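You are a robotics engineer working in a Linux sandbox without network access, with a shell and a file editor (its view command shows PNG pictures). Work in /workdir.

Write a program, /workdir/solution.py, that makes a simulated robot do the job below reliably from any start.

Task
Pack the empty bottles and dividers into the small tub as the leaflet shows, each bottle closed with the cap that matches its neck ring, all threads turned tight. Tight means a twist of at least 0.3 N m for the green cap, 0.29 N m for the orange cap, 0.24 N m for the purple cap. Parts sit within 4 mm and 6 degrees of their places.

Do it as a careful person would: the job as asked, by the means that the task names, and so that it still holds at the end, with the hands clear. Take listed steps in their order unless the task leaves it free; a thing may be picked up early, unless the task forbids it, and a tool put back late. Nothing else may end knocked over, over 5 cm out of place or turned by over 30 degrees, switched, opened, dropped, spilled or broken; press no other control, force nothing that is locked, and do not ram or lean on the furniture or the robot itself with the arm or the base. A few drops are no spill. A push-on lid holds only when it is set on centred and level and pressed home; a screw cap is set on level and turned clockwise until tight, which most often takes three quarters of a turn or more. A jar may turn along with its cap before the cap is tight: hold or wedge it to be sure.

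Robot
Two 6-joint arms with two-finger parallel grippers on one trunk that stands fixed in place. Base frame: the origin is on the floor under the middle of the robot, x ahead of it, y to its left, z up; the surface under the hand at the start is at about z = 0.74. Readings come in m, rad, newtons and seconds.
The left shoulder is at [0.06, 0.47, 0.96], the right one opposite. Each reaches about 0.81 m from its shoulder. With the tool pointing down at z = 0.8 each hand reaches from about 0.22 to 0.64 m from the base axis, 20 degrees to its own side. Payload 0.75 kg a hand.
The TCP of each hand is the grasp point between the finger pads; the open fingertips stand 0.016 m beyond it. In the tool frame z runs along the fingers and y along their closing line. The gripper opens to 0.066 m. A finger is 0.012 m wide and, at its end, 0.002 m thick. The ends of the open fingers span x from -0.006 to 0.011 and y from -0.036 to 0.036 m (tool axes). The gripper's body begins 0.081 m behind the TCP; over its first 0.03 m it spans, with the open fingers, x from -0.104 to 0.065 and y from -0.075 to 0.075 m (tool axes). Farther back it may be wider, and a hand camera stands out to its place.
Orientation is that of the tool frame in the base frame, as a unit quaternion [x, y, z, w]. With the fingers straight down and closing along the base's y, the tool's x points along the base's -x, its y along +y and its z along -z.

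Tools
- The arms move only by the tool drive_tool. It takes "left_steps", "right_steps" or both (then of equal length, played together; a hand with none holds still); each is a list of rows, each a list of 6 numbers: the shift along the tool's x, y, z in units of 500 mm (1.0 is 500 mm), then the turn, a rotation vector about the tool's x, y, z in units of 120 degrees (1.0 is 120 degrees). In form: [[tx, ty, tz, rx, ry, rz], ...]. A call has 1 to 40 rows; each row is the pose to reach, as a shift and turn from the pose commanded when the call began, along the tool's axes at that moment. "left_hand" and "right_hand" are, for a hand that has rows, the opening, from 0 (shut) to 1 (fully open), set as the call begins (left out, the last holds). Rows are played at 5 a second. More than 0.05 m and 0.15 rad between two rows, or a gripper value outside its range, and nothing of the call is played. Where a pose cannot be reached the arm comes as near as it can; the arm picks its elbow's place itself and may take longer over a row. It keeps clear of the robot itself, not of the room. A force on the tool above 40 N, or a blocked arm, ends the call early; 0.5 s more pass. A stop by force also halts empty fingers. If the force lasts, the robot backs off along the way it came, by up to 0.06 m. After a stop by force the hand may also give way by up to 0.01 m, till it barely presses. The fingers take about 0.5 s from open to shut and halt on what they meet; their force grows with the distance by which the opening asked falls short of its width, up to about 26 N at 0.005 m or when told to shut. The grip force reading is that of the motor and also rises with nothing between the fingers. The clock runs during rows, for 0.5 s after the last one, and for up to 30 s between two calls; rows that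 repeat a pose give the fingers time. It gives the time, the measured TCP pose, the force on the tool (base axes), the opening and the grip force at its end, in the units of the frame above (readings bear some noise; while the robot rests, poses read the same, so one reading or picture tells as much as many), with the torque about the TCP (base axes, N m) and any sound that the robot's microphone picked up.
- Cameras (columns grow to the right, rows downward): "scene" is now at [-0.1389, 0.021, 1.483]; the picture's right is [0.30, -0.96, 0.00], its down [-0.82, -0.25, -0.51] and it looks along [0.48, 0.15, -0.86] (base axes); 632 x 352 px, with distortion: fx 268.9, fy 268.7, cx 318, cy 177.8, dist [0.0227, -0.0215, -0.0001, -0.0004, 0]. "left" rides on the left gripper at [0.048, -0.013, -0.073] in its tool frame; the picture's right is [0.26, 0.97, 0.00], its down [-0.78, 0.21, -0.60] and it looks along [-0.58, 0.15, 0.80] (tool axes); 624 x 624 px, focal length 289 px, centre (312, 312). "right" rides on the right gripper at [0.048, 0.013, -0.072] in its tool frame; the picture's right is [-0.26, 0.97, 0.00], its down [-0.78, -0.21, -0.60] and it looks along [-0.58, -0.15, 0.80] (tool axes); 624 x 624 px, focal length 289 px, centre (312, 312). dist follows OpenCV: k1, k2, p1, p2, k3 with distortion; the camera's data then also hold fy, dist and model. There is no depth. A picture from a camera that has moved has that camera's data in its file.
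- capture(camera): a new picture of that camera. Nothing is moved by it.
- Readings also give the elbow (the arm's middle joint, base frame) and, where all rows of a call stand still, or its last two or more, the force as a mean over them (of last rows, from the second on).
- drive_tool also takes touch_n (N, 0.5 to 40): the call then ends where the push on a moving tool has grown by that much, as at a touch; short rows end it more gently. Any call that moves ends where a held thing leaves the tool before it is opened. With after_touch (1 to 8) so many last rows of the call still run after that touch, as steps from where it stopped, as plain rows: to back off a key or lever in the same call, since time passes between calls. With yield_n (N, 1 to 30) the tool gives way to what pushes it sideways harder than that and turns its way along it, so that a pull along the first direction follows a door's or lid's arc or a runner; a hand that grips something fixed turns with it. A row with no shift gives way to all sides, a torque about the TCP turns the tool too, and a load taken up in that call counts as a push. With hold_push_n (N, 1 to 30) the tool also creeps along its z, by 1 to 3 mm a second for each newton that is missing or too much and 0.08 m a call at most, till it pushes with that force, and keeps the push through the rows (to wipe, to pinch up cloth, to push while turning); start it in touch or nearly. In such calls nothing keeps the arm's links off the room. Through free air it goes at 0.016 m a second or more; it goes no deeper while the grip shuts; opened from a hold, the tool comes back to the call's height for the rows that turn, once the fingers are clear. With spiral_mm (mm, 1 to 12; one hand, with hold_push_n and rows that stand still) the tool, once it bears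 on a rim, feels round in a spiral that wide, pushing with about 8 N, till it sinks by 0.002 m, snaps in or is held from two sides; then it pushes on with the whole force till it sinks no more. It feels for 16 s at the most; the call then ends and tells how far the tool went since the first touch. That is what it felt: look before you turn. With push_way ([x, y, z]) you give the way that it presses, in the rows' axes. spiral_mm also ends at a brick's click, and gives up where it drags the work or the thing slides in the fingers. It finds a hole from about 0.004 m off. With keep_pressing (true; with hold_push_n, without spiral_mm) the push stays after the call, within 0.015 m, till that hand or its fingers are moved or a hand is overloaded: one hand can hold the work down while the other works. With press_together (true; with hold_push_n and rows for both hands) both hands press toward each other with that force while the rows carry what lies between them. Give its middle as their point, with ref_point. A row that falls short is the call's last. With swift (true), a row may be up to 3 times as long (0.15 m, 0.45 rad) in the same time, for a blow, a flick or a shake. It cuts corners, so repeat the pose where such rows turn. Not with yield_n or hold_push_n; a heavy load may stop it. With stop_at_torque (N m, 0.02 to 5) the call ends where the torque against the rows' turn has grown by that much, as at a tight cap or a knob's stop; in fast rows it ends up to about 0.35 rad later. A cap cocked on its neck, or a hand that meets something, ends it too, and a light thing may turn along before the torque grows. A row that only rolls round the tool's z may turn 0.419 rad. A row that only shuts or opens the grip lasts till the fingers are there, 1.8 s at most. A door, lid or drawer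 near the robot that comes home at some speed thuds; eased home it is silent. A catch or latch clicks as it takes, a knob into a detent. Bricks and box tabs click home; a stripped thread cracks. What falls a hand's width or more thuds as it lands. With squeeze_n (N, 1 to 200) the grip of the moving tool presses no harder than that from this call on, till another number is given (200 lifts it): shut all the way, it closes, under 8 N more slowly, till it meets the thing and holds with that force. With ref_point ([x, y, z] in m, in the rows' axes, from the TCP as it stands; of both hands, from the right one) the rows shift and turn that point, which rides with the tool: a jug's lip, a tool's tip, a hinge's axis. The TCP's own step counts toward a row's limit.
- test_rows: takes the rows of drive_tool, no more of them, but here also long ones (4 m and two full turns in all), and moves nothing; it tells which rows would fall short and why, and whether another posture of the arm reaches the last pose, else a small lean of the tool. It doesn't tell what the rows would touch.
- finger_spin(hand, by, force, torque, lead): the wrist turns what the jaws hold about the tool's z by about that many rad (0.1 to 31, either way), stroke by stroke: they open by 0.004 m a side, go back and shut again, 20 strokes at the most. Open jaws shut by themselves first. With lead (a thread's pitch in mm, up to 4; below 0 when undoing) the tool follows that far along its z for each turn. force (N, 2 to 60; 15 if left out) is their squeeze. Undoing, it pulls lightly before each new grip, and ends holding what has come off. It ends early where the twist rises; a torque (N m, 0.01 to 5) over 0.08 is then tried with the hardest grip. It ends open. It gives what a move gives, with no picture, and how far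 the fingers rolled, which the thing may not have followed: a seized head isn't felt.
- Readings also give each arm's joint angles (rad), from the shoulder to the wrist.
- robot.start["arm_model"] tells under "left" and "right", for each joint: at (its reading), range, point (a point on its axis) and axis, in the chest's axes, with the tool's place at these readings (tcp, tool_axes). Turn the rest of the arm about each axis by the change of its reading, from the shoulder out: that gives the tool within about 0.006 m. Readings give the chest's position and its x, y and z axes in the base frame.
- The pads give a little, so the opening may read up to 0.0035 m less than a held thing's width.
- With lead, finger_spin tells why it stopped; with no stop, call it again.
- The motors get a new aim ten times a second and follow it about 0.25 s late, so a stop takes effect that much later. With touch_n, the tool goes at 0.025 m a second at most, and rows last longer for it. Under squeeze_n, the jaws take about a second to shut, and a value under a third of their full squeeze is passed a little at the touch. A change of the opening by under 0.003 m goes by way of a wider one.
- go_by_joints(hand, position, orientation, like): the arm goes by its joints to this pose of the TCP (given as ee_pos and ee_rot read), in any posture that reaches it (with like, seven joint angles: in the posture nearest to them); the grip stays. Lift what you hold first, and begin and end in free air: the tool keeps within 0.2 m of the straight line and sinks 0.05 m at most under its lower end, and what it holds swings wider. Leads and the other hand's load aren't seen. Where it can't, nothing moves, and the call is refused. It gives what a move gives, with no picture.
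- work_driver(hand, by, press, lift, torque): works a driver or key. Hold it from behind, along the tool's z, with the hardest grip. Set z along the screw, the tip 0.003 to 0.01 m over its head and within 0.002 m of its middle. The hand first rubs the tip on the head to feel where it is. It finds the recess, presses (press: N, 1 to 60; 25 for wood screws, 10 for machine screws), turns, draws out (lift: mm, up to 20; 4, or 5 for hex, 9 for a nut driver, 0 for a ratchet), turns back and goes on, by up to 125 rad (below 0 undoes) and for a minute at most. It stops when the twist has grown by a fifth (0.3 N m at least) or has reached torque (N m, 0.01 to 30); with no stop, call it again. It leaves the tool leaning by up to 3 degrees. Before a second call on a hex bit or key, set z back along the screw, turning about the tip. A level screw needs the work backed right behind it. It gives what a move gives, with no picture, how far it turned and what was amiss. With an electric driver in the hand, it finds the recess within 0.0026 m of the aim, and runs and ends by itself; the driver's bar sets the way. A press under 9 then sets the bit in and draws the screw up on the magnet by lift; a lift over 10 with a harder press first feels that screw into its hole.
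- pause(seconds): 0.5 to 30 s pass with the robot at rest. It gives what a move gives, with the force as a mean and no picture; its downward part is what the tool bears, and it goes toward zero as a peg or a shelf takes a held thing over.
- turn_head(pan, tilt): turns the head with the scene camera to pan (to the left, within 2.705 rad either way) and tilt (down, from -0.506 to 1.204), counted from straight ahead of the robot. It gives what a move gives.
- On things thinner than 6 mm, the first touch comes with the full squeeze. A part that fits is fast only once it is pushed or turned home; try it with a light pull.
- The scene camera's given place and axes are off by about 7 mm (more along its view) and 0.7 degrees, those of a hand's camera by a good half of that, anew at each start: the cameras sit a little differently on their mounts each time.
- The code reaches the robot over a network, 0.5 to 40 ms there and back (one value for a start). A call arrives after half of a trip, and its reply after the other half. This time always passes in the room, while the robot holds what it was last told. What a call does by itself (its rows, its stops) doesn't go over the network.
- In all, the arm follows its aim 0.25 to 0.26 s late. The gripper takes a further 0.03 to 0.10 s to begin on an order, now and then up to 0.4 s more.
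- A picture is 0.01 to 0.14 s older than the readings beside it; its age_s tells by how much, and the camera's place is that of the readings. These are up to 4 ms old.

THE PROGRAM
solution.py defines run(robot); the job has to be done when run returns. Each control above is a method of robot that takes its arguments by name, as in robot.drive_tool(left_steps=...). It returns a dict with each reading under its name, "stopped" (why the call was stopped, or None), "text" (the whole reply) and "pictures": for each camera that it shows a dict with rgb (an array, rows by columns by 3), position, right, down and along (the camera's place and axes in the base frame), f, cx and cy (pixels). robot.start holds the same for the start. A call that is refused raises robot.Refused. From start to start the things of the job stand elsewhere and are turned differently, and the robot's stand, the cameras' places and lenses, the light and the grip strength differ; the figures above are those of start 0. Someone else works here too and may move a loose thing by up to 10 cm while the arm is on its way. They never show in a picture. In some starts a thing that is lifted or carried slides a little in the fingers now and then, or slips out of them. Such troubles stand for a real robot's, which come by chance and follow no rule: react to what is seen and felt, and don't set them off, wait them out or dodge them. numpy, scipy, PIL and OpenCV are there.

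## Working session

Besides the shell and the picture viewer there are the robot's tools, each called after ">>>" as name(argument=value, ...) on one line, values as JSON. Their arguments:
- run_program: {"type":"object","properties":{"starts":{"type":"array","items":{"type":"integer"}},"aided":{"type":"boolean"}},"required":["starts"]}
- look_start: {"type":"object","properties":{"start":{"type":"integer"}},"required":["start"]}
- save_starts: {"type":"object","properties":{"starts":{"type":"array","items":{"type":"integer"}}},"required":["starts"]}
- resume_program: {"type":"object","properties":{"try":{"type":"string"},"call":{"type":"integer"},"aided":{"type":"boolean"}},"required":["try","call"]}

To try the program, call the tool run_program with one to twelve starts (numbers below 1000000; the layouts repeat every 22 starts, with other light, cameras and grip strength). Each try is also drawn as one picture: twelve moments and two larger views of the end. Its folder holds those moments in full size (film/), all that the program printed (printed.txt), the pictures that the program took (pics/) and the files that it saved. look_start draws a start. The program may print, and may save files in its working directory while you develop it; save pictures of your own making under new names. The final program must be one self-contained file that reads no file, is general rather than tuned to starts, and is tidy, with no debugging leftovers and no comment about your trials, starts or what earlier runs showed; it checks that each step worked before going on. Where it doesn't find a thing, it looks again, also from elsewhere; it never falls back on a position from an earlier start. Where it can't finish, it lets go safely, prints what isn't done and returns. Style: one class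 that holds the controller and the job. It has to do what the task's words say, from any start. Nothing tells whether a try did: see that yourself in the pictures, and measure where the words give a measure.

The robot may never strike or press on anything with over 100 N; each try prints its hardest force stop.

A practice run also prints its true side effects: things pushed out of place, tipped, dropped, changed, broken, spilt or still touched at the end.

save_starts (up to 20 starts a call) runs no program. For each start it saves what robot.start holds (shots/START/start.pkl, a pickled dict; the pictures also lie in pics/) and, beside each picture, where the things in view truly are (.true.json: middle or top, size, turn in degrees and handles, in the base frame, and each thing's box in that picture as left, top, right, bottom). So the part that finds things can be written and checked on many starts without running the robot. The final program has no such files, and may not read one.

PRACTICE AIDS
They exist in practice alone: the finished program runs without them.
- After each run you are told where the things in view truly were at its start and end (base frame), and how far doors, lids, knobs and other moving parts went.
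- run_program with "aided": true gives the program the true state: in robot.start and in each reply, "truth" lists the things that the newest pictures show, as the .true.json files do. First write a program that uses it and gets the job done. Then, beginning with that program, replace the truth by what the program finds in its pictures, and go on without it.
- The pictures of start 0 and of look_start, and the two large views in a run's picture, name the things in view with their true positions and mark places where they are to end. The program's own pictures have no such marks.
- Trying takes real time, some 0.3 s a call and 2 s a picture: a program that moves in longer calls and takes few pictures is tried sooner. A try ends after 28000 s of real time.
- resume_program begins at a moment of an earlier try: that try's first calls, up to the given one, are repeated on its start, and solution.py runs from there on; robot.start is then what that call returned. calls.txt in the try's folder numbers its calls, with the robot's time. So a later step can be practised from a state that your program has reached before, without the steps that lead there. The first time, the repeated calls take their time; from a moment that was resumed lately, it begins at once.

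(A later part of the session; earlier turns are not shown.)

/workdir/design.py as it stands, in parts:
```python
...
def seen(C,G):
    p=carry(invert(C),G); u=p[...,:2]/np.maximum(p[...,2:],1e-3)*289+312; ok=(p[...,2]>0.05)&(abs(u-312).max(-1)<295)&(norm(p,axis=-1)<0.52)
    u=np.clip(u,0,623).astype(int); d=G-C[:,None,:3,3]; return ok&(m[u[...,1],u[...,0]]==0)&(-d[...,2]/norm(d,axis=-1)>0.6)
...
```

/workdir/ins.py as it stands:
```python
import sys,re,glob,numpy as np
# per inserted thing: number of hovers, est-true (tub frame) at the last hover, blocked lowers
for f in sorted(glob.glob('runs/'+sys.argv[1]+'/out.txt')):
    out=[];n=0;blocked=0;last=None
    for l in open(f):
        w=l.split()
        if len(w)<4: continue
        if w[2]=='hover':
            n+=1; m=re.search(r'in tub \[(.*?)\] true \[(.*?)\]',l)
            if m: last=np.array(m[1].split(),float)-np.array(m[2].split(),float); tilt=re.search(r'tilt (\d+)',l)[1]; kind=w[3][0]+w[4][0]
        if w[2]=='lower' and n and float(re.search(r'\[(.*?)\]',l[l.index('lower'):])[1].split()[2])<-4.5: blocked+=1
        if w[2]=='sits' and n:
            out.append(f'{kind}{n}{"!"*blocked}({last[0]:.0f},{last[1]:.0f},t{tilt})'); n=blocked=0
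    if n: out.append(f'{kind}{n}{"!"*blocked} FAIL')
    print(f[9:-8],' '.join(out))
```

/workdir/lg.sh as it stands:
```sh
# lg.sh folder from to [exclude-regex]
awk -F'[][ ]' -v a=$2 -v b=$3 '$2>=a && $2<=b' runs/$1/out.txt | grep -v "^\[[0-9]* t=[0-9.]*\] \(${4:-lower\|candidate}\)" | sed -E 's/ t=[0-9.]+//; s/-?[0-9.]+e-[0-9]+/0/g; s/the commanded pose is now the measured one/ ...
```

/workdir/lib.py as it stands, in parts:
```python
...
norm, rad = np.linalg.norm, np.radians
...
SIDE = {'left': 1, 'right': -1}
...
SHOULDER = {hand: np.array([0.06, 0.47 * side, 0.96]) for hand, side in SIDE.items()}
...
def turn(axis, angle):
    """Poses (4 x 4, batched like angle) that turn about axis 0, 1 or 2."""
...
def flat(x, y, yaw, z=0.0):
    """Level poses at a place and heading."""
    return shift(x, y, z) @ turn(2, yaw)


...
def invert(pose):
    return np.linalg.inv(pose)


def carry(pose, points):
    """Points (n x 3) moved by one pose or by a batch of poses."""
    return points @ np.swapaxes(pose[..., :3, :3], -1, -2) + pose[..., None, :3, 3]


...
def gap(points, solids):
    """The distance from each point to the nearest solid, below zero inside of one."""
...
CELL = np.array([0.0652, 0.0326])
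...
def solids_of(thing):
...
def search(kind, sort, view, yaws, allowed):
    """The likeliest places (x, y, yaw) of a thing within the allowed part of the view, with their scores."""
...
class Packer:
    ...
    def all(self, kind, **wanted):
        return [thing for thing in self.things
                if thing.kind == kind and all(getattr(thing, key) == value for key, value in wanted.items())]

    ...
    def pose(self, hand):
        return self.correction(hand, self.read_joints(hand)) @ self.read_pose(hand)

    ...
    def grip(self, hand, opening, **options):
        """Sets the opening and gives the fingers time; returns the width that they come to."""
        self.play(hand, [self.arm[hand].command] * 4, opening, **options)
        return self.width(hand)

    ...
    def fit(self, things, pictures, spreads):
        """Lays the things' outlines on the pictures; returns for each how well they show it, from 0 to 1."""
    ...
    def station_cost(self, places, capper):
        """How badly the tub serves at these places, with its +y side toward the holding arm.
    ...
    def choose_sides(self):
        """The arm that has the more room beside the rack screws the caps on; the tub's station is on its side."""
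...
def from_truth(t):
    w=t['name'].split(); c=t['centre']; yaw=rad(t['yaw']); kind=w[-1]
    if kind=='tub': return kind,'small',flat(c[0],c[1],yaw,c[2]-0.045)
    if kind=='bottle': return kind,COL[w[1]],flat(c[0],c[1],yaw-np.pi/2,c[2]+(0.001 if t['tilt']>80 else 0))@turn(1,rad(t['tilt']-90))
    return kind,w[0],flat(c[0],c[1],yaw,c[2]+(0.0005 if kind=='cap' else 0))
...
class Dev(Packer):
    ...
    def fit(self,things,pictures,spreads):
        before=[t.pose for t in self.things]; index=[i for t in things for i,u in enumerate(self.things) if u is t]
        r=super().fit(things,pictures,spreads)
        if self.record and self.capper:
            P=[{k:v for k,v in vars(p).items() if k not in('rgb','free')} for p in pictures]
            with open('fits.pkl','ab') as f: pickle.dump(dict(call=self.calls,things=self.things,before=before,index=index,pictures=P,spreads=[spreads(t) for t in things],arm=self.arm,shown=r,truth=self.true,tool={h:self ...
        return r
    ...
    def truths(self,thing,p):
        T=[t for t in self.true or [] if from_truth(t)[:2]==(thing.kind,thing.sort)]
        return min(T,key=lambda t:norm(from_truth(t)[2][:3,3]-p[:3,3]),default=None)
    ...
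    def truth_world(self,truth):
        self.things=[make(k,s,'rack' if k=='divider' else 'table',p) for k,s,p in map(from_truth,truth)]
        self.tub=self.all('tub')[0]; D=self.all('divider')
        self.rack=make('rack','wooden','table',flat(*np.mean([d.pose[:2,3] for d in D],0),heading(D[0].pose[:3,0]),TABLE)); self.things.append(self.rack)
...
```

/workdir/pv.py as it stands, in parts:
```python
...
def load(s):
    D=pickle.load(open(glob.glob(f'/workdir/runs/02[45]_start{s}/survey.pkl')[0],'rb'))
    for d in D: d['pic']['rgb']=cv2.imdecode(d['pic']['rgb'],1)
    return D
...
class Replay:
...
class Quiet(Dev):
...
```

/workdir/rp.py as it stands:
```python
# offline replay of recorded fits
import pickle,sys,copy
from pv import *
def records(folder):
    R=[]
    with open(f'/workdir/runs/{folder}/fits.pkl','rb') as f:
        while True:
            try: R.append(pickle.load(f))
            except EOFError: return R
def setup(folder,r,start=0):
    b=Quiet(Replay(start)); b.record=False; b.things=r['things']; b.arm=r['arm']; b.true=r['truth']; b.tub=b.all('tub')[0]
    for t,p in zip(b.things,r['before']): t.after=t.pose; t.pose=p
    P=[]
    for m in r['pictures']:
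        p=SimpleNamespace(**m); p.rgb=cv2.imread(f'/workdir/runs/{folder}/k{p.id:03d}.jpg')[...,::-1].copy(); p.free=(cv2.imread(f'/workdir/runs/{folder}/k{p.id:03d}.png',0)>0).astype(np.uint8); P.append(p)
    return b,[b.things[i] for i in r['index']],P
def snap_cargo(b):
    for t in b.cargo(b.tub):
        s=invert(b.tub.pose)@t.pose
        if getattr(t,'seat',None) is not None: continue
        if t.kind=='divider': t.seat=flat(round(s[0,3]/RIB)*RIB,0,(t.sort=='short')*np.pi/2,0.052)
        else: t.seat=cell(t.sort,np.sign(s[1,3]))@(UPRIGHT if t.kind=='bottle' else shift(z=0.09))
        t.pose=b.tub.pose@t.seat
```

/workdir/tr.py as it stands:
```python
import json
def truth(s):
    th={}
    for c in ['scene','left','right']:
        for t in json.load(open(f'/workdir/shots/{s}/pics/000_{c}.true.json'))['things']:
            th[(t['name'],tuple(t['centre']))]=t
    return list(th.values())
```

View /workdir/v/a.png

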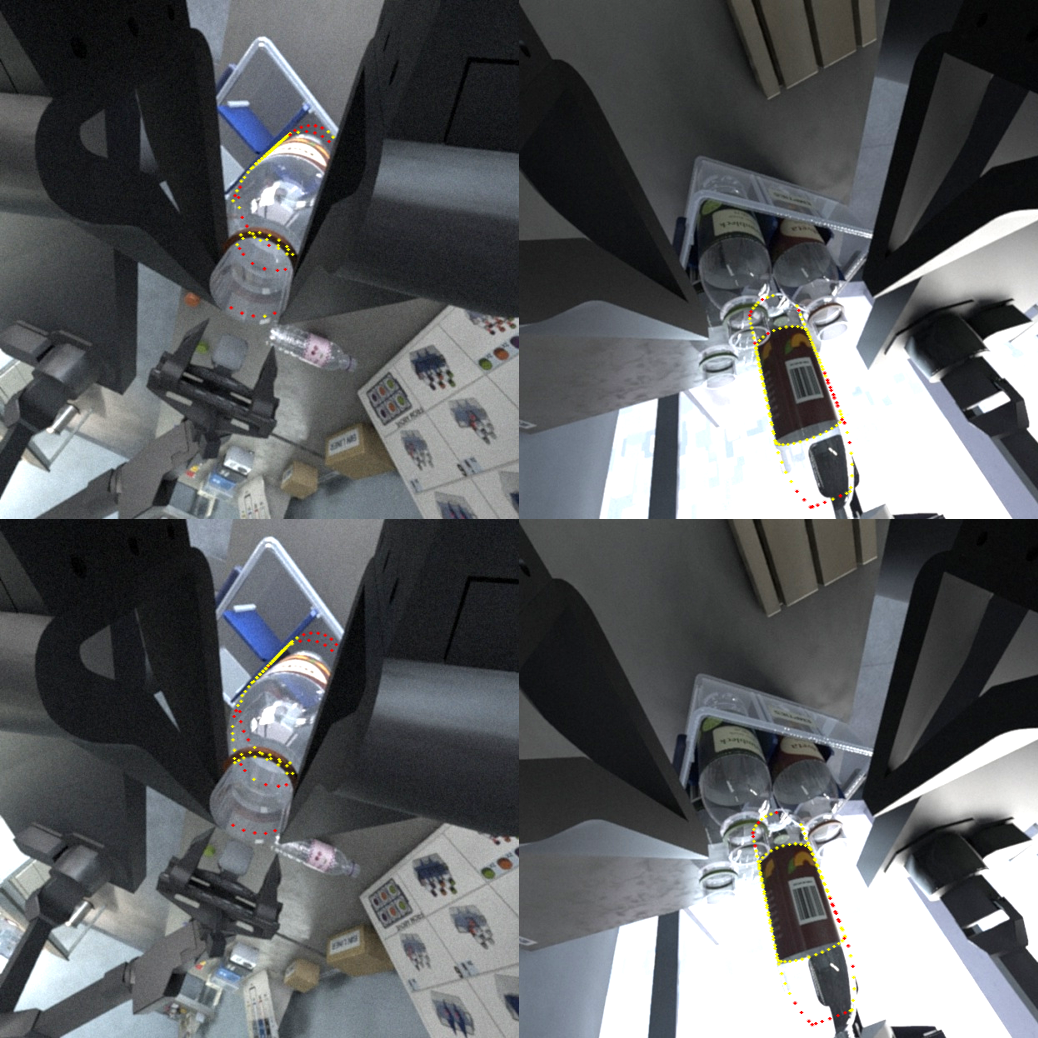

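```bash
cd /workdir && awk '$1>=706 && $1<=719' runs/026_start12/trace.txt | cut -c1-200; for s in 10 1 11; do echo == $s; grep -E "inspect|shifted" runs/026_start$s/out.txt | sed -E 's/ t=[0-9.]+//; s/\| err \[[^]]*\]//; s/-?[0-9.]+e-[0-9]+/0/g' | cut -c1-150 | head -22; done
```

```text
706 1225.1 r  [ 0.3122 -0.4665  1.0465] [ -42.2  -33.5   -6.5   22.8  -25.4 -425.6] q [ 0.03 -0.4   2.02 -0.02  1.45 -0.04] F [10.4, 0.7, 3.5] T [0.07, -0.15, 0.03] w 0.034
707 1226.7 r  [ 0.2711 -0.5013  1.0402] [-1.1  1.3 -0.2  0.8 -0.6 -2.6] q [-0.13 -0.55  2.15 -0.02  1.45  0.22] F [4.1, 0.3, 2.3] T [-0.08, -0.02, 0.04] w 0.034
708 1229.8 l  [0.3286 0.2759 0.8219] [ -4.   -6.4  -1.4   1.5  -0.1 -17.8] q [ 0.63  0.22  2.16 -0.    0.76  0.12] F [-5.8, 5.2, -2.2] T [-0.07, -0.24, -0.05] w 0.0459
710 1231.5 l  [0.3321 0.2742 0.7896] [ -7.9  -4.5  -1.1   4.3   8.6 -17.6] q [ 0.62  0.32  2.17 -0.    0.65  0.12] F [3.9, -1.5, -1.0] T [0.08, 0.2, 0.07] w 0.0459
711 1232.8 l  [0.3273 0.2751 0.7853] [-3.1 -5.3  3.2 -3.7 -5.9 -7.3] q [ 0.63  0.33  2.17 -0.    0.65  0.11] F [-4.3, 0.5, -4.2] T [0.0, 0.09, 0.06] w 0.0459
712 1234.2 l  [0.3282 0.2726 0.7878] [-3.9 -2.8  0.7 -0.3 -0.4 -5.5] q [ 0.64  0.32  2.17 -0.    0.65  0.12] F [-6.2, 4.1, -2.1] T [-0.2, -0.19, 0.05] w 0.0459
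713 1235.5 l  [0.3269 0.2741 0.788 ] [-2.7 -4.3  0.5  0.3  1.5 -7.3] q [ 0.64  0.31  2.18 -0.    0.65  0.12] F [-6.2, 4.0, -1.6] T [0.05, 0.13, 0.02] w 0.0459
714 1236.8 l  [0.3308 0.2713 0.7903] [-6.6 -1.5 -1.8  4.3  8.7 -9.4] q [ 0.63  0.31  2.17 -0.    0.65  0.12] F [0.7, -2.2, 2.3] T [0.2, 0.15, -0.03] w 0.0459
715 1238.6 l  [0.3323 0.2719 0.7626] [-8.1 -2.1 -2.1  6.6  9.2 -9.8] q [0.63 0.4  2.17 0.   0.57 0.11] F [-0.1, -0.7, -1.1] T [0.0, -0.09, -0.04] w 0.0459
716 1240.0 l  [0.3276 0.2734 0.7593] [-3.4 -3.6  1.2  2.2 -0.  -7.7] q [0.63 0.4  2.18 0.   0.56 0.11] F [-5.7, 3.1, -1.0] T [-0.05, -0.12, 0.01] w 0.0459
717 1241.3 l  [0.3289 0.2726 0.7604] [ -4.7  -2.8   0.1   2.1   0.1 -10.2] q [0.63 0.4  2.17 0.   0.57 0.11] F [-6.1, 3.7, -0.1] T [-0.02, -0.07, 0.02] w 0.0459
718 1243.0 l  [0.331  0.2725 0.761 ] [ -6.8  -2.8  -0.5  -0.4   7.3 -16.2] q [ 0.63  0.4   2.17 -0.01  0.57  0.13] F [-4.0, 3.5, -0.4] T [-0.07, -0.06, 0.06] w 0.0
719 1244.6 l  [0.3312 0.2724 0.7612] [ -6.9  -2.6  -0.7   1.1   4.6 -12.3] q [ 0.63  0.4   2.17 -0.    0.57  0.12] F [-2.1, 2.3, -1.1] T [-0.04, -0.06, 0.01] w 0.0462
== 10
[901] inspect cap green k174 0.9348 [0.2 -3.6 0.0]  tilt 0 in tub [-65.0 29.0 187.7] true [-64.6 29.6 188.5]
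[901] inspect cap orange k174 0.9697 [-3.6 1.2 0.0]  tilt 0 in tub [-3.6 -31.4 187.3] true [-2.5 -31.5 188.5]
[901] inspect cap purple k174 0.967 [-2.6 0.8433 0]  tilt 0 in tub [62.6 -31.8 187.0] true [63.8 -31.4 188.5]
[901] inspect cap green k174 0.961 [-2.337 0.8491 0]  tilt 0 in tub [-67.5 -31.8 187.1] true [-67.5 -31.1 188.5]
[901] inspect cap orange k174 0.9697 [1.2 -3.9 0.0]  tilt 0 in tub [1.2 28.7 187.2] true [1.7 29.7 188.5]
[901] inspect cap purple k174 0.9048 [1.4 -5.0 0.0]  tilt 0 in tub [66.6 27.6 186.8] true [67.7 28.9 188.5]
[909] shifted cap green k175 [-0.648 0.5144 -0.4097 -1.084 2.575 -1.911]  tilt 0 in tub [-65.2 28.7 187.7] true [-63.4 32.3 189.5]
[921] shifted cap orange k176 [-0.2656 0.3306 -0.2112 0.6181 1.891 2.436]  tilt 0 in tub [-3.1 -31.7 187.3] true [1.2 -33.1 189.5]
[930] shifted cap purple k177 [0.7233 0.3508 -0.103 0.1066 -0.02012 -0.1634]  tilt 0 in tub [63.4 -31.3 187.0] true [64.7 -31.8 188.5]
[940] shifted cap green k178 [0.7818 0.2643 0.08183 -1.618 2.449 0.05747]  tilt 0 in tub [-67.6 -31.8 187.1] true [-64.8 -32.3 188.5]
[953] shifted cap orange k179 [0.1 -0.1 -0.6 -3.4 2.6 -2.4]  tilt 0 in tub [2.0 28.3 187.2] true [1.1 33.2 189.5]
[965] shifted cap purple k180 [0.5121 -0.402 -0.517 -1.772 0.179 -0.04114]  tilt 1 in tub [67.9 28.1 186.8] true [66.3 35.9 189.5]
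[982] inspect cap green k184 0.9205 [1.785 -0.9906 0]  tilt 0 in tub [-63.4 31.6 187.8] true [-63.4 32.3 188.5]
[982] inspect cap orange k184 0.9697 [1.164 -1.259 0]  tilt 0 in tub [1.2 -33.9 187.1] true [2.1 -33.5 188.5]
[982] inspect cap purple k184 0.9667 [-0.2077 -0.3075 0]  tilt 0 in tub [65.0 -32.9 187.0] true [65.6 -32.2 188.5]
[982] inspect cap green k184 0.9595 [0.07648 0.4508 0]  tilt 0 in tub [-65.1 -32.1 187.3] true [-64.8 -32.3 188.5]
[982] inspect cap orange k184 0.9495 [0.2148 -0.001611 0]  tilt 0 in tub [0.2 32.6 187.2] true [1.1 33.2 188.5]
[982] inspect cap purple k184 0.957 [-4.0 -4.4 0.0]  tilt 0 in tub [61.2 28.2 187.1] true [62.3 29.0 188.5]
[992] shifted cap purple k185 [0.7556 0.4559 0.06764 1.969 -0.7009 1.46]  tilt 0 in tub [62.5 28.7 187.1] true [65.1 33.2 188.5]
[1009] inspect cap green k189 0.9341 [1.83 -1.087 0]  tilt 0 in tub [-63.4 31.5 187.7] true [-63.4 32.3 188.5]
[1009] inspect cap orange k189 0.9697 [1.118 -1.282 0]  tilt 0 in tub [1.1 -33.9 187.2] true [2.1 -33.5 188.5]
[1009] inspect cap purple k189 0.9667 [-0.1683 -0.3604 0]  tilt 0 in tub [65.0 -33.0 186.9] true [65.6 -32.2 188.5]
== 1
[1017] inspect cap green k174 0.9667 [3.019 -1.871 -0]  tilt 0 in tub [-62.2 30.7 186.4] true [-62.9 30.7 188.5]
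[1017] inspect cap orange k174 0.9697 [4.9 -2.9 -0.0]  tilt 0 in tub [4.9 29.7 186.6] true [3.3 29.5 188.5]
[1017] inspect cap purple k174 0.9677 [-2.5 3.6 -0.0]  tilt 0 in tub [62.7 -29.0 187.1] true [62.5 -29.3 188.5]
[1017] inspect cap green k174 0.8831 [0.2407 1.615 -0]  tilt 0 in tub [-65.0 -31.0 186.1] true [-65.4 -31.5 188.5]
[1017] inspect cap orange k174 0.9697 [-3.1 4.5 -0.0]  tilt 0 in tub [-3.1 -28.1 186.5] true [-3.7 -28.2 188.5]
[1017] inspect cap purple k174 0.9577 [3.198 -1.715 -0]  tilt 0 in tub [68.4 30.9 186.4] true [67.2 30.6 188.5]
[1030] shifted cap green k175 [-0.4 0.0 -1.0 1.8 3.5 0.3]  tilt 0 in tub [-62.6 31.1 186.4] true [-66.5 32.4 189.5]
[1039] shifted cap orange k176 [0.2543 1.235 -0.9403 1.596 -2.605 0.3206]  tilt 0 in tub [4.8 30.4 186.6] true [1.0 34.0 189.5]
[1051] shifted cap purple k177 [-0.3475 -0.0153 0.3929 2.924 -2.888 1.882]  tilt 0 in tub [63.4 -28.9 187.1] true [65.2 -32.9 188.5]
[1060] shifted cap orange k178 [0.4 0.0 0.0 -1.7 4.5 3.7]  tilt 0 in tub [-3.3 -27.9 186.5] true [-0.6 -33.1 188.5]
[1070] shifted cap purple k179 [0.04983 -0.4617 -0.02531 0.4029 1.917 2.016]  tilt 0 in tub [68.8 30.9 186.4] true [64.5 31.9 188.5]
[1087] inspect cap green k183 0.9667 [-0.9448 0.3459 -0]  tilt 0 in tub [-66.1 32.9 186.4] true [-67.4 32.9 188.5]
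[1087] inspect cap orange k183 0.9697 [0.7418 1.014 -0]  tilt 0 in tub [0.7 33.6 186.6] true [-0.3 33.5 188.5]
[1087] inspect cap purple k183 0.931 [1.82 0.8298 -0]  tilt 0 in tub [67.0 -31.8 186.5] true [66.5 -32.4 188.5]
[1087] inspect cap green k183 0.8875 [0.3548 1.379 -0]  tilt 0 in tub [-64.8 -31.2 186.2] true [-65.4 -31.5 188.5]
[1087] inspect cap orange k183 0.9697 [-0.6754 -1.075 -0]  tilt 0 in tub [-0.7 -33.7 186.7] true [-1.9 -33.6 188.5]
[1087] inspect cap purple k183 0.9589 [-0.5631 -1.072 -0]  tilt 0 in tub [64.6 31.5 186.2] true [64.1 31.0 188.5]
== 11
[999] inspect cap green k165 0.9651 [2.008 -0.06949 -0]  tilt 0 in tub [-63.2 -32.7 186.5] true [-63.5 -34.4 188.5]
[999] inspect cap orange k165 0.9697 [-3.4 4.1 -0.0]  tilt 0 in tub [-3.4 -28.5 186.5] true [-4.1 -30.1 188.5]
[999] inspect cap purple k165 0.8587 [-2.892 2.711 -0]  tilt 0 in tub [62.3 -29.9 186.9] true [61.7 -31.0 188.5]
[999] inspect cap green k165 0.9667 [2.756 -0.8308 -0]  tilt 0 in tub [-62.4 31.8 186.1] true [-63.0 30.5 188.5]
[999] inspect cap orange k165 0.9697 [3.5 -1.7 -0.0]  tilt 0 in tub [3.5 30.9 186.8] true [2.8 29.6 188.5]
[999] inspect cap purple k165 0.9605 [3.7 -2.0 -0.0]  tilt 0 in tub [68.9 30.6 185.9] true [68.1 30.0 188.5]
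[1013] shifted cap orange k166 [-0.4796 0.03488 0.3662 -0.454 0.6563 1.824]  tilt 0 in tub [-3.8 -27.4 186.5] true [-0.8 -34.9 188.5]
[1025] shifted cap purple k167 [-0.7325 -0.7841 -0.07811 -1.896 2.697 -0.1449]  tilt 0 in tub [61.9 -29.0 186.9] true [63.6 -34.1 188.5]
[1041] shifted cap green k168 [-1.126 -0.04232 -0.1802 0.7439 1.736 -2.222]  tilt 0 in tub [-62.8 32.8 186.1] true [-65.7 31.8 189.5]
[1052] shifted cap orange k169 [0.9204 1.097 -0.4831 0.219 -0.4684 -1.667]  tilt 0 in tub [2.6 32.4 186.8] true [-0.4 32.2 189.5]
[1064] shifted cap purple k170 [-0.7474 -0.5107 -0.1989 -1.323 2.094 2.104]  tilt 0 in tub [68.4 32.0 185.9] true [63.1 31.3 188.5]
[1081] inspect cap green k174 0.9655 [2.179 0.06796 -0]  tilt 0 in tub [-63.0 -32.5 186.4] true [-63.5 -34.4 188.5]
[1081] inspect cap orange k174 0.9495 [-0.4733 0.3824 -0]  tilt 0 in tub [-0.5 -32.2 186.4] true [-1.3 -33.6 188.5]
[1081] inspect cap purple k174 0.8617 [-1.037 -0.5667 -0]  tilt 0 in tub [64.2 -33.2 186.8] true [63.6 -34.1 188.5]
[1081] inspect cap green k174 0.9663 [-1.057 0.6515 -0]  tilt 0 in tub [-66.3 33.3 186.4] true [-67.1 31.3 188.5]
[1081] inspect cap orange k174 0.9697 [1.662 0.4536 -0]  tilt 0 in tub [1.7 33.1 186.8] true [0.5 31.8 188.5]
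[1081] inspect cap purple k174 0.961 [-1.416 -0.1476 -0]  tilt 0 in tub [63.8 32.5 186.0] true [63.1 31.3 188.5]
```

```bash
cd /workdir
cat > cs.py <<'EOF'
import sys,re,glob,numpy as np
V=lambda l,k:np.array(re.search(k+r' \[(.*?)\]',l)[1].split(),float)
rows=[]
for f in sorted(glob.glob('runs/'+sys.argv[1]+'/out.txt')):
    cur=[]
    for l in open(f):
        w=l.split()
        if len(w)<4: continue
        if w[2]=='hold': cur=[]
        if w[2:4]==['cap','hover']: h=l
        if w[2:4]==['cap','down']:
            cur.append((h,l))
            if V(l,'true')[2]<193.6:
                m=V(l,'true')[:2]
                for a,b in cur:
                    rows.append((np.linalg.norm(V(a,'true')[:2]-m),np.linalg.norm(V(b,'true')[:2]-m),V(b,'true')[2],int(re.search(r'tilt (\d+)',a)[1]),int(re.search(r'tilt (\d+)',b)[1]),V(b,r'k\d+')[2],f[14:-8]))
                cur=[]
for r in sorted(rows): print('%.1f %.1f z%.0f t%d>%d m%.1f s%s'%r,end=' | ')
EOF
python3 cs.py '026_*'; echo; awk '$1>=552 && $1<=566' runs/026_start12/trace.txt | cut -c1-150
```

```text
0.0 0.0 z192 t0>0 m-0.1 s1 | 0.0 0.0 z192 t1>0 m1.3 s1 | 0.0 0.0 z194 t5>5 m-0.6 s11 | 0.0 0.0 z194 t5>5 m0.6 s3 | 0.0 0.0 z194 t8>7 m-3.8 s15 | 0.9 0.0 z192 t1>1 m0.0 s2 | 1.0 0.0 z192 t1>0 m-0.8 s10 | 1.0 0.0 z192 t1>0 m0.5 s10 | 1.0 1.0 z200 t1>1 m-7.0 s10 | 1.0 0.0 z194 t5>5 m-1.8 s3 | 1.0 0.0 z192 t1>1 m0.8 s1 | 1.0 0.0 z192 t0>0 m1.5 s1 | 1.0 2.9 z200 t4>3 m-5.2 s2 | 1.1 0.0 z192 t2>1 m1.7 s2 | 1.1 0.0 z192 t0>0 m2.1 s2 | 1.2 0.0 z192 t1>1 m-1.1 s10 | 1.4 0.0 z192 t0>0 m-0.9 s12 | 1.4 0.0 z192 t1>1 m1.7 s2 | 1.4 0.0 z192 t2>1 m-0.4 s10 | 1.4 3.0 z200 t0>2 m-5.9 s1 | 1.4 3.1 z200 t4>3 m-7.3 s15 | 1.5 0.0 z192 t1>0 m0.6 s12 | 2.0 0.0 z192 t0>0 m-0.3 s10 | 2.0 2.0 z198 t1>5 m-4.4 s12 | 2.0 0.0 z192 t4>1 m-1.7 s3 |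 2.0 0.0 z192 t1>1 m0.5 s12 | 2.0 0.0 z194 t6>6 m-1.2 s3 | 2.1 0.0 z192 t3>1 m0.7 s1 | 2.1 0.0 z192 t2>1 m0.2 s10 | 2.2 1.9 z202 t12>7 m-7.6 s3 | 2.2 0.0 z192 t6>1 m-0.7 s11 | 2.3 0.0 z192 t0>0 m0.5 s1 | 2.8 0.0 z192 t0>0 m-0.7 s11 | 2.8 0.0 z200 t11>3 m-7.5 s3 | 2.8 0.0 z192 t1>0 m0.2 s11 | 2.9 0.0 z194 t5>6 m-0.9 s11 | 3.0 2.2 z198 t2>9 m-5.3 s3 | 3.1 1.4 z200 t6>2 m-6.1 s3 | 3.3 0.0 z194 t1>1 m-0.8 s2 | 3.5 0.0 z192 t2>1 m-1.2 s3 | 3.6 0.0 z194 t1>0 m-1.2 s11 | 3.6 0.0 z192 t2>1 m1.9 s3 | 4.2 0.0 z198 t1>5 m-7.1 s3 | 
552 968.5 r  [ 0.3216 -0.1793  0.9447] [-0.2  0.  -0.5  0.4 -0.2  7.8] q [ 0.84  0.17  1.75 -0.    1.23  0.24] F [0.0, -0.4, 0.7] T [0.02, 0.0, 0.08] 
553 969.5 r  [ 0.3216 -0.1793  0.9447] [-0.2  0.  -0.5  0.4 -0.2  0.8] q [ 0.84  0.17  1.75 -0.    1.23  0.24] F [-1.0, -1.1, 0.8] T [0.0, -0.02, 0.11
554 970.4 r  [ 0.3216 -0.1793  0.9447] [-0.2  0.  -0.5  1.4  2.5 29.9] q [ 0.84  0.17  1.75 -0.01  1.23  0.27] F [-1.4, -3.6, -0.9] T [0.13, -0.08, 0.
555 971.3 r  [ 0.3216 -0.1793  0.9447] [-0.2  0.  -0.5  0.1  1.   3. ] q [ 0.84  0.17  1.75 -0.01  1.23  0.27] F [-0.9, -2.6, -0.5] T [0.14, 0.0, 0.42
556 972.9 r  [ 0.3216 -0.1792  0.9447] [-0.2 -0.1 -0.5 -0.2  1.2 37.9] q [ 0.84  0.17  1.75 -0.01  1.23  0.31] F [-0.8, -2.8, -1.0] T [0.04, 0.01, 0.0
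557 974.8 r  [ 0.3208 -0.1796  1.0168] [  0.7   0.7  -7.1 -13.1  13.2 -28.9] q [ 0.84  0.1   1.59 -0.01  1.43  0.28] F [0.3, -0.7, -2.2] T [0.01, 0.12
558 976.4 l  [ 0.3183 -0.1665  0.9109] [-4.  -0.7 -5.9  6.9  5.8 -4.3] q [ 1.25  0.87  1.43 -2.82  0.77 -0.24] F [-0.2, -0.5, -0.3] T [-0.24, -0.19, 0
559 978.1 l  [ 0.2933 -0.1196  0.9139] [-3.4  0.2 -3.5  7.4  7.  -2. ] q [ 1.27  0.74  1.7  -2.83  0.92 -0.2 ] F [2.7, -5.0, -1.4] T [0.15, 0.14, -0.0
560 982.3 l  [0.522  0.3622 1.0699] [ -252.    137.8   -29.9 -1567.     61.2  1381.3] q [ 0.63  0.15  1.9  -1.55  1.17 -0.01] F [8.9, -6.2, -2.9] T [-
561 986.7 l  [0.2804 0.5083 1.0395] [-10.4  -8.3   0.5 -79.9 -10.5  51.9] q [-0.08 -0.51  2.13 -0.1   1.43  0.22] F [8.5, 0.1, 4.7] T [0.06, -0.27, -0
562 987.8 l  [0.2714 0.5015 1.0418] [-1.4 -1.5 -1.8 -3.5  1.8 -2.5] q [-0.13 -0.55  2.14 -0.02  1.45  0.23] F [5.4, 1.7, 4.4] T [-0.1, 0.24, -0.04] w 
563 988.6 r joints [ 0.3195 -0.1802  1.0279] [ 0.1  0.6  0.1  0.2 -1.2  1.3] q [ 0.85  0.07  1.59 -0.01  1.43  0.28] F [4.7, 5.6, -1.1] T [-0.21, 0.08
564 990.4 r  [ 0.3037 -0.3176  0.9802] [ 0.5 -2.  -0.9 -0.   1.7 -2.2] q [ 0.56 -0.34  2.21 -0.01  1.05  0.28] F [8.6, 6.7, 2.9] T [-0.17, 0.26, -0.01
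565 992.5 r  [ 0.3091 -0.4023  0.8214] [-0.4 -0.6 -0.9 -1.9  3.9 -0.8] q [0.27 0.04 2.43 0.   0.66 0.26] F [-0.6, 0.8, 0.7] T [-0.07, 0.08, -0.02] w 0
```

```bash
cd /workdir && awk '$1>=562 && $1<=708 && $3=="l"' runs/026_start12/trace.txt | sed -E 's/ +/ /g; s/ T \[.*\] w/ w/; s/ q \[[^]]*\]//' | cut -c1-130; grep -n "stopped\|commanded" runs/026_start12/calls.txt | sed -n 1,3p | cut -c1-250
```

```text
562 987.8 l [0.2714 0.5015 1.0418] [-1.4 -1.5 -1.8 -3.5 1.8 -2.5] F [5.4, 1.7, 4.4] w 0.0459
573 1011.8 l [ 0.3688 -0.0345 1.0067] [ -17.9 -50.7 -101.7 2. 378.2 210.9] F [-8.2, 10.4, 2.7] w 0.0459
574 1013.5 l [ 0.3553 -0.084 0.9063] [-4.4 -1.2 -1.3 0.3 3.3 -4.5] F [-1.2, 1.6, -2.1] w 0.0459
577 1015.3 l [ 0.3671 -0.1099 0.9067] [-4.3 -2.2 -1.7 0.6 4.2 -6.9] F [-0.5, 0.7, -1.0] w 0.0459
578 1016.6 l [ 0.3644 -0.1119 0.9032] [-1.7 -0.2 1.8 -3.8 0.3 -1.8] F [1.2, -1.6, -3.3] w 0.0459
579 1018.0 l [ 0.3648 -0.1119 0.9072] [-2. -0.2 -2.2 -0.3 3.1 0.2] F [-1.1, 2.7, -1.0] w 0.0459
580 1019.3 l [ 0.3653 -0.1115 0.9049] [-2.5 -0.6 0.1 -3.1 1.4 -0.9] F [-2.0, 1.6, -0.2] w 0.0459
581 1020.6 l [ 0.3645 -0.1108 0.9026] [ -1.8 -1.3 2.4 -11.4 -3.1 0.1] F [-2.2, 3.7, -2.1] w 0.0459
582 1022.4 l [ 0.3768 -0.1386 0.9069] [-3.4 -1.5 -1.9 -0.8 2.7 -3.2] F [-3.0, 2.5, -0.2] w 0.0459
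583 1023.9 l [ 0.3768 -0.1388 0.9086] [-3.4 -1.3 -3.6 2.7 5.4 -1.1] F [-1.7, 2.8, 0.4] w 0.0241
626 1079.5 l [ 0.3832 -0.1368 0.9113] [ -9.8 -3.3 -6.3 10.1 3.9 -12.5] F [0.6, -0.3, 0.5] w 0.0459
627 1081.3 l [ 0.3726 -0.0824 0.9127] [ -9.6 -3.3 -2.1 9.5 3.5 -14.5] F [0.9, -1.0, 0.1] w 0.0459
628 1085.9 l [0.3169 0.3914 1.0316] [-46.9 108.6 8.4 411.1 -26.4 101.8] F [9.7, -1.1, 2.9] w 0.0459
629 1087.4 l [0.2733 0.5025 1.0374] [-3.3 -2.5 2.6 6.3 -4.9 -9.6] F [2.2, -1.2, 0.6] w 0.0459
641 1112.2 l [ 0.4214 -0.01 0.9817] [-11.7 -46.8 -76.7 -30.5 296.7 163.3] F [-9.2, 9.9, 2.5] w 0.0459
642 1113.7 l [ 0.4197 -0.0511 0.9067] [-10.1 -5.7 -1.7 5.5 -0.5 -14.5] F [-2.4, 2.4, -1.6] w 0.0459
645 1115.4 l [ 0.4367 -0.0803 0.9056] [ -9.2 -4.7 -0.6 2.8 -3.2 -13.5] F [1.9, -1.9, -3.2] w 0.0459
646 1116.8 l [ 0.435 -0.0813 0.9058] [-7.6 -3.7 -0.8 4.1 1.1 -9.2] F [-0.5, 1.7, -1.8] w 0.0459
647 1118.1 l [ 0.4354 -0.0809 0.9075] [-7.9 -4.1 -2.5 2.7 -3.2 -7.2] F [-4.3, 4.9, 0.9] w 0.0459
648 1119.5 l [ 0.4336 -0.0817 0.902 ] [-6.1 -3.3 3. -2.7 -6.2 -7.4] F [2.7, -2.7, -4.3] w 0.0459
649 1120.8 l [ 0.4345 -0.0804 0.9059] [ -7. -4.6 -0.9 -0.3 -2.7 -10.4] F [-4.7, 8.1, 1.3] w 0.0459
650 1122.6 l [ 0.4469 -0.1078 0.9063] [ -8.7 -5.2 -1.3 2.5 -5.4 -14.8] F [-1.7, 3.1, -0.4] w 0.0459
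651 1124.1 l [ 0.4461 -0.1083 0.9079] [ -8. -4.7 -2.9 8.8 -1.4 -11.5] F [-2.9, 2.1, 0.3] w 0.0228
681 1164.8 l [ 0.45 -0.1076 0.9109] [-11.9 -5.4 -5.9 9.2 7. -13.5] F [0.9, -0.3, 1.0] w 0.0459
682 1166.5 l [ 0.4414 -0.0509 0.9146] [-11.6 -5.6 -4.4 10.2 6.9 -20.1] F [4.7, -4.6, -1.1] w 0.0459
683 1170.9 l [0.3204 0.398 1.0336] [-50.4 102. 6.4 396.8 -18.4 70.6] F [10.5, -0.8, 3.5] w 0.0459
684 1172.4 l [0.2705 0.504 1.0394] [ -0.5 -4. 0.6 -0.8 2.1 -12.4] F [1.9, -1.1, 0.7] w 0.0459
708 1229.8 l [0.3286 0.2759 0.8219] [ -4. -6.4 -1.4 1.5 -0.1 -17.8] F [-5.8, 5.2, -2.2] w 0.0459
```

```bash
cd /workdir && cat > ev2.py <<'EOF'
# refit of held things over the tub: error of the held thing's centre in the tub's frame
from rp import *
import lib,glob
kind=sys.argv[1]; E=[]
for f in sorted(glob.glob('runs/026_*')):
    f=f[5:]; seen=set()
    for r in records(f):
        T=[r['things'][k] for k in r['index']]
        if len(T)!=2 or T[0].kind!=kind or T[1].kind!='tub' or r['call'] in seen: continue
        seen.add(r['call'])
        if f=='026_start7' and r['call']>368: continue
        b,T,P=setup(f,r); sp={id(t):s for t,s in zip(T,r['spreads'])}
        hand=[h for h in SIDE if b.arm[h].held is T[0]][0]; P.sort(key=lambda p:p.hand!=hand)
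        exec(sys.argv[2] if len(sys.argv)>2 else '')
        q=b.fit(T,P,lambda x:sp.get(id(x),np.zeros(6)))
        t=b.truths(T[0],T[0].pose); tt=b.truths(b.tub,b.tub.pose)
        if not t or not tt: continue
        U=from_truth(tt)[2]; U=U@turn(2,np.pi*(U[:3,0]@b.tub.pose[:3,0]<0))
        e=b.tub.pose[:3,:3]@((invert(b.tub.pose)@T[0].pose)[:3,3]-(invert(U)@from_truth(t)[2])[:3,3])*1000
        y=r['tool'][hand][:3,1]*[1,1,0]; y/=norm(y); x=np.cross(y,Z); x*=np.sign(x@r['tool'][hand][:3,2]+1e-9)
        tilt=np.degrees(np.arccos(abs(T[0].pose[2,0 if kind=='bottle' else 2])))
        E.append([e@x,e@y,e[2],tilt-t['tilt'],q[0]])
E=np.array(E); print(len(E),'mean',E.mean(0).round(2),'sd',E.std(0).round(2),'max',abs(E).max(0).round(1))
EOF
time python3 ev2.py bottle; python3 ev2.py bottle "lib.CAMERA_SPREAD=np.repeat([0.003,0.01],3)"; python3 ev2.py bottle "P=P[:1]"
```

```text
144 mean [-0.94  0.24  0.09 -0.    0.79] sd [1.42 1.18 1.59 0.71 0.06] max [5.7 4.  4.3 4.1 0.9]
144 mean [-1.28  0.24  0.29  0.05  0.79] sd [1.61 1.26 1.69 0.69 0.06] max [5.8 5.  4.1 3.8 0.9]
144 mean [-0.59  0.19  0.84  0.02  0.81] sd [2.02 1.72 1.78 0.71 0.03] max [8.6 5.7 5.3 4.6 0.9]
real	0m29.906s
user	0m49.206s
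sys	0m0.299s
```

```bash
cd /workdir && sed -i 's/^        E.append(\[e@x,e@y,e\[2\],tilt-t\[.tilt.\],q\[0\]\])/&\n        if max(abs(e[:2]))>3.2 or abs(tilt-t["tilt"])>1.8: print(f[4:],r["call"],[p.id for p in P],np.round(E[-1],1),"true tilt",t["tilt"],"tubq %.2f"%q[1],"look %.0f"%np.degrees(np.arcsin(abs(unit((T[0].pose-P[-1].pose)[:3,3]*[1,1,0])@y))))/' ev2.py && python3 ev2.py bottle;  python3 ev2.py divider
```

```text
start10 348 [90, 91] [-2.8  3.1 -2.6  1.5  0.8] true tilt 1 tubq 0.68 look 20
start10 353 [92, 93] [-2.5  2.4 -2.9 -1.9  0.8] true tilt 2 tubq 0.68 look 19
start10 432 [111, 112] [-5.7  1.  -1.5 -4.1  0.7] true tilt 6 tubq 0.74 look 7
start11 349 [81, 82] [-4.3 -0.3 -2.9  0.9  0.8] true tilt 0 tubq 0.64 look 8
start11 429 [98, 99] [-3.  -1.8 -0.9 -0.7  0.8] true tilt 2 tubq 0.74 look 3
start13 387 [91, 92] [-5.1 -0.6 -3.8  1.7  0.5] true tilt 0 tubq 0.76 look 6
start13 477 [108, 109] [-2.9 -1.4 -2.6  0.5  0.6] true tilt 0 tubq 0.71 look 22
start14 311 [71, 72] [ 4.9 -0.9  1.9 -0.4  0.9] true tilt 1 tubq 0.70 look 33
start15 358 [86, 87] [-0.8  3.3 -0.6  1.1  0.7] true tilt 0 tubq 0.79 look 7
start15 444 [103, 104] [ 1.2  3.5  1.3 -1.5  0.6] true tilt 2 tubq 0.75 look 8
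start2 313 [73, 72] [-4.3  0.7  0.6 -0.4  0.8] true tilt 1 tubq 0.69 look 4
start6 457 [107, 106] [-0.  -0.7 -0.8 -1.8  0.8] true tilt 2 tubq 0.87 look 1
start7 364 [93, 94] [-1.1  3.3 -2.1 -0.9  0.8] true tilt 1 tubq 0.36 look 16
144 mean [-0.94  0.24  0.09 -0.    0.79] sd [1.42 1.18 1.59 0.71 0.06] max [5.7 4.  4.3 4.1 0.9]
72 mean [ 0.14 -0.19  0.52  0.12  0.93] sd [0.8  0.7  0.94 0.42 0.03] max [2.  2.  2.2 1.  1. ]
```

```bash
cd /workdir && cat > sl.py <<'EOF'
import sys,re,glob,numpy as np
# first look at each held thing: shift in the hand (mm), true tilt
for f in sorted(glob.glob('runs/'+sys.argv[1]+'/out.txt')):
    out=[];new=False
    for l in open(f):
        w=l.split()
        if len(w)<4: continue
        if w[2]=='take': new=True
        if w[2]=='lost': out.append('LOST')
        if w[2]=='held' and new:
            new=False; v=np.array(re.findall(r'\[([^]]*)\]',l)[2].split(),float); t=re.search(r'tilt (\d+)',l)
            out.append(f'{w[3][0]}{np.linalg.norm(v[:3]):.0f}/{t[1] if t else "-"}')
    print(f[9:-8],' '.join(out))
EOF
python3 sl.py '026_*'; python3 sl.py '025_*'
```

```text
start1 b2/90 b6/91 c3/0 c2/0 c2/0 d6/0 d8/0 d2/0 d3/0 b2/86 b5/1 b5/95 b5/0 b3/1 b2/0 b5/90 b5/1 b2/1 c1/0 c2/0 c2/0 c3/1 c2/4 c4/1 c2/1 c3/1 c1/0
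start10 b5/90 c1/0 c1/0 d3/0 d3/0 d3/0 b3/90 b4/1 b6/90 b8/1 b5/1 b6/2 b2/90 b5/1 b3/0 c1/0 c1/0 c2/0 c2/1 c4/0 c4/1 c1/0 c4/1 c1/0
start11 b4/90 b4/91 c1/0 c0/0 d1/1 d2/0 d2/0 b3/90 b2/1 b3/91 b6/2 b4/0 b3/1 b2/90 b2/2 b1/1 c1/1 c1/0 c0/1 c2/0 c1/0 c4/1 c2/1 c1/1 c1/0
start12 b7/90 b1/90 b4/91 c4/0 c3/0 c3/0 d4/0 d3/0 d3/0 b1/90 b1/1 b2/1 b4/1 b2/0 b1/90 b2/0 b3/1 c2/1 c2/0 c2/0
start13 b3/90 b3/90 c1/0 c1/0 d6/0 d0/0 d2/0 b4/89 b4/0 b3/1 b4/1 b4/1 b3/90 b3/0 b2/0 c2/0 LOST
start14 b5/90 b4/90 c2/0 c1/0 d1/0 d3/1 d1/4 d2/5 b3/90 b4/0 b1/1 b3/1 b2/0 b1/90 b2/0 b3/1 c2/0 c3/0 c3/0 c3/0 c2/0 c3/0
start15 b2/90 b5/90 c1/0 c1/1 c1/0 d2/0 d3/1 d4/0 b3/89 b5/0 b5/1 b3/1 b4/0 b5/90 b4/1 b5/2 c1/1 c1/0 c2/0 c1/1
start2 b3/90 b3/90 c2/0 c1/0 d2/0 d3/1 d2/1 b2/90 b2/1 b3/90 b3/1 b4/1 b1/2 b1/90 b2/1 b2/0 c1/0 c2/0 c2/0 c2/1 c1/0 c1/0 c1/0 c1/0 c2/0
start3 b2/90 b2/90 c3/0 c2/0 c3/0 d2/1 d4/0 d3/0 b5/90 b3/1 b1/1 b2/1 b1/1 b1/90 b2/0 b3/0 c3/1 c4/1 c3/1 c3/0 c1/1 c1/0 c1/1 c1/2 c1/1
start6 b2/90 b2/90 b1/90 c1/1 c1/0 c1/0 d3/0 d2/1 d1/0 d1/0 b5/90 b3/0 b1/1 b1/0 b1/1 b3/90 b2/1 b3/1 c2/0
start7 b2/90 b3/90 c2/0 c3/0 d4/0 d2/0 d2/0 b7/89 b5/0 b4/1 b2/2 b3/1
start8 b2/90 b2/90 c2/0 c2/0 c1/0 d1/0 d4/0 d3/0 b2/90 b2/1 b2/1 b2/0 b0/0 b1/90 b1/1 b2/1 c4/0
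start0 b3/90 b3/90 c4/0 c4/0 c0/0 d2/0 d2/0
start4 b2/90 b2/90 c1/1 c1/0 c1/1 d1/0 d1/0 d1/0 d3/1 d2/0
start5 b2/90 b3/90 c2/0 c2/3 d3/0 d4/3 d1/0
start9 b3/90 c1/0 c1/0 d3/0 d2/0 d2/0 b1/90 b2/2 b2/90 b3/1 b6/1 b1/1 b2/90 b1/1 b1/0 c1/0 c1/1 c2/0 c3/1 c1/1 c3/0
```

```bash
cd /workdir && cat > st.py <<'EOF'
from pv import *
for s in range(22):
    b=Quiet(Replay(s)); b.truth_world(truth(s)); b.edge=min(t.pose[0,3] for t in b.things if t.kind=='cap')-0.03
    try: b.edge=pickle.load(open(glob.glob(f'runs/02[56]_start{s}/cp_survey.pkl')[0],'rb'))['edge']
    except Exception: pass
    b.choose_sides(); p=b.station; l0=b.station_cost(p[None],b.capper)[0]
    for d in b.all('divider'): d.place='tub'
    row=carry(flat(*p),np.array([[x,CELL[1],0] for x in(-CELL[0],CELL[0])]))[:,:2]
    print(s,b.capper[0],p.round(3),'edge %.3f least %.1f %.1f near %.3f far %.3f rack %.3f'%(b.edge,l0,b.station_cost(p[None],b.capper)[0],*[norm(row-SHOULDER[h][:2],axis=1).max() for h in(b.capper,b.holder)],gap(np.r_[p[:2],.752][None],solids_of(b.rack))[0]))
EOF
python3 st.py; grep -h " station " runs/026_start{6,8,14}/out.txt | cut -c1-120; cat pt.sh t/p6.py; grep -n "edge" plan_test.py
```

```text
0 r [ 0.385 -0.175  0.454] edge 0.262 least 0.3 0.3 near 0.511 far 0.694 rack 0.238
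1 r [ 0.415 -0.2    0.454] edge 0.310 least 11.2 10.7 near 0.517 far 0.731 rack 0.192
2 r [ 0.385 -0.175  0.454] edge 0.259 least 0.1 0.1 near 0.511 far 0.694 rack 0.228
3 l [0.385 0.175 2.688] edge 0.259 least 0.1 0.1 near 0.511 far 0.694 rack 0.168
4 l [0.385 0.175 2.688] edge 0.256 least 0.1 0.1 near 0.511 far 0.694 rack 0.277
5 r [ 0.41  -0.195  0.506] edge 0.307 least 8.6 8.6 near 0.515 far 0.723 rack 0.147
6 l [0.385 0.175 2.688] edge 0.256 least 0.1 0.1 near 0.511 far 0.694 rack 0.200
7 l [0.39  0.18  2.688] edge 0.265 least 0.6 0.6 near 0.511 far 0.701 rack 0.152
8 l [0.385 0.175 2.688] edge 0.262 least 0.3 0.3 near 0.511 far 0.694 rack 0.188
9 r [ 0.385 -0.175  0.454] edge 0.256 least 0.1 0.1 near 0.511 far 0.694 rack 0.229
10 r [ 0.385 -0.175  0.454] edge 0.256 least 0.1 0.1 near 0.511 far 0.694 rack 0.178
11 r [ 0.38  -0.195  0.401] edge 0.256 least 2.4 2.4 near 0.494 far 0.712 rack 0.160
12 r [ 0.385 -0.175  0.454] edge 0.259 least 0.1 0.1 near 0.511 far 0.694 rack 0.183
13 l [0.375 0.175 2.688] edge 0.211 least 0.0 0.0 near 0.504 far 0.688 rack 0.152
14 l [0.415 0.185 2.635] edge 0.319 least 10.5 10.5 near 0.525 far 0.716 rack 0.266
15 l [0.34 0.19 2.74] edge 0.208 least 0.0 0.0 near 0.469 far 0.687 rack 0.243
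16 r [ 0.405 -0.18   0.506] edge 0.299 least 5.2 5.2 near 0.521 far 0.708 rack 0.271
17 r [ 0.395 -0.175  0.506] edge 0.278 least 1.7 1.7 near 0.517 far 0.699 rack 0.313
18 r [ 0.415 -0.185  0.506] edge 0.316 least 9.7 9.7 near 0.525 far 0.716 rack 0.224
19 l [0.4   0.18  2.635] edge 0.287 least 3.0 3.0 near 0.518 far 0.706 rack 0.245
20 r [ 0.4   -0.18   0.506] edge 0.291 least 3.7 3.7 near 0.518 far 0.706 rack 0.236
21 l [0.345 0.195 2.74 ] edge 0.214 least 0.1 0.1 near 0.469 far 0.694 rack 0.151
[149 t=282.5] station [0.6382 -0.08661 1.676] [0.385 0.175 2.688] 1069 1.012
[172 t=336.9] station [0.3895 0.1792 2.701] [0.385 0.175 2.688] 0.479 -0.0129
[153 t=293.2] station [0.5631 -0.1034 0.2318] [0.385 0.175 2.688] 948.1 -0.6856
[174 t=334.9] station [0.3904 0.1732 -0.422] [0.385 0.175 2.688] 0.5522 -0.03178
[114 t=224.0] station [0.616 -0.03423 1.649] [0.415 0.185 2.635] 741.4 0.9862
[126 t=247.4] station [0.4173 0.188 2.601] [0.415 0.185 2.635] 0.7503 0.0346
(OMP_NUM_THREADS=1 python3 plan_test.py "${2:-range(11)}" "$(cat $1)" > v/pa.txt 2>&1 &
OMP_NUM_THREADS=1 python3 plan_test.py "${3:-range(11,22)}" "$(cat $1)" > v/pb.txt 2>&1; wait); cat v/pa.txt v/pb.txt
b.choose_sides()
b.things.sort(key=lambda t:-t.pose[0,3] if t.kind=='divider' else -9)
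try: b.pack_dividers(); b.pack_bottles(); b.close_bottles(); b.centre_bottles()
except RuntimeError: print([f.name for f in traceback.extract_tb(sys.exc_info()[2])],b.log[-3:]); raise
finally: print('  asides',sum(l.startswith('aside') for l in b.log),'drags',sum(l.startswith('drag') for l in b.log),[l[6:] for l in b.log if l.startswith(('route'))],'holds',max([float(l.split()[1]) for l in b.log if l.startswith('hold')],default=0))
41:    b.edge=EDGE.get(s,b.all('divider',sort='long')[0].pose[0,3]-0.14); b.back=b.edge+0.48
45:    cv2.line(im,px((b.edge,1)),px((b.edge,-1)),(0,0,0)); cv2.line(im,px((b.back,1)),px((b.back,-1)),(0,0,0))
```

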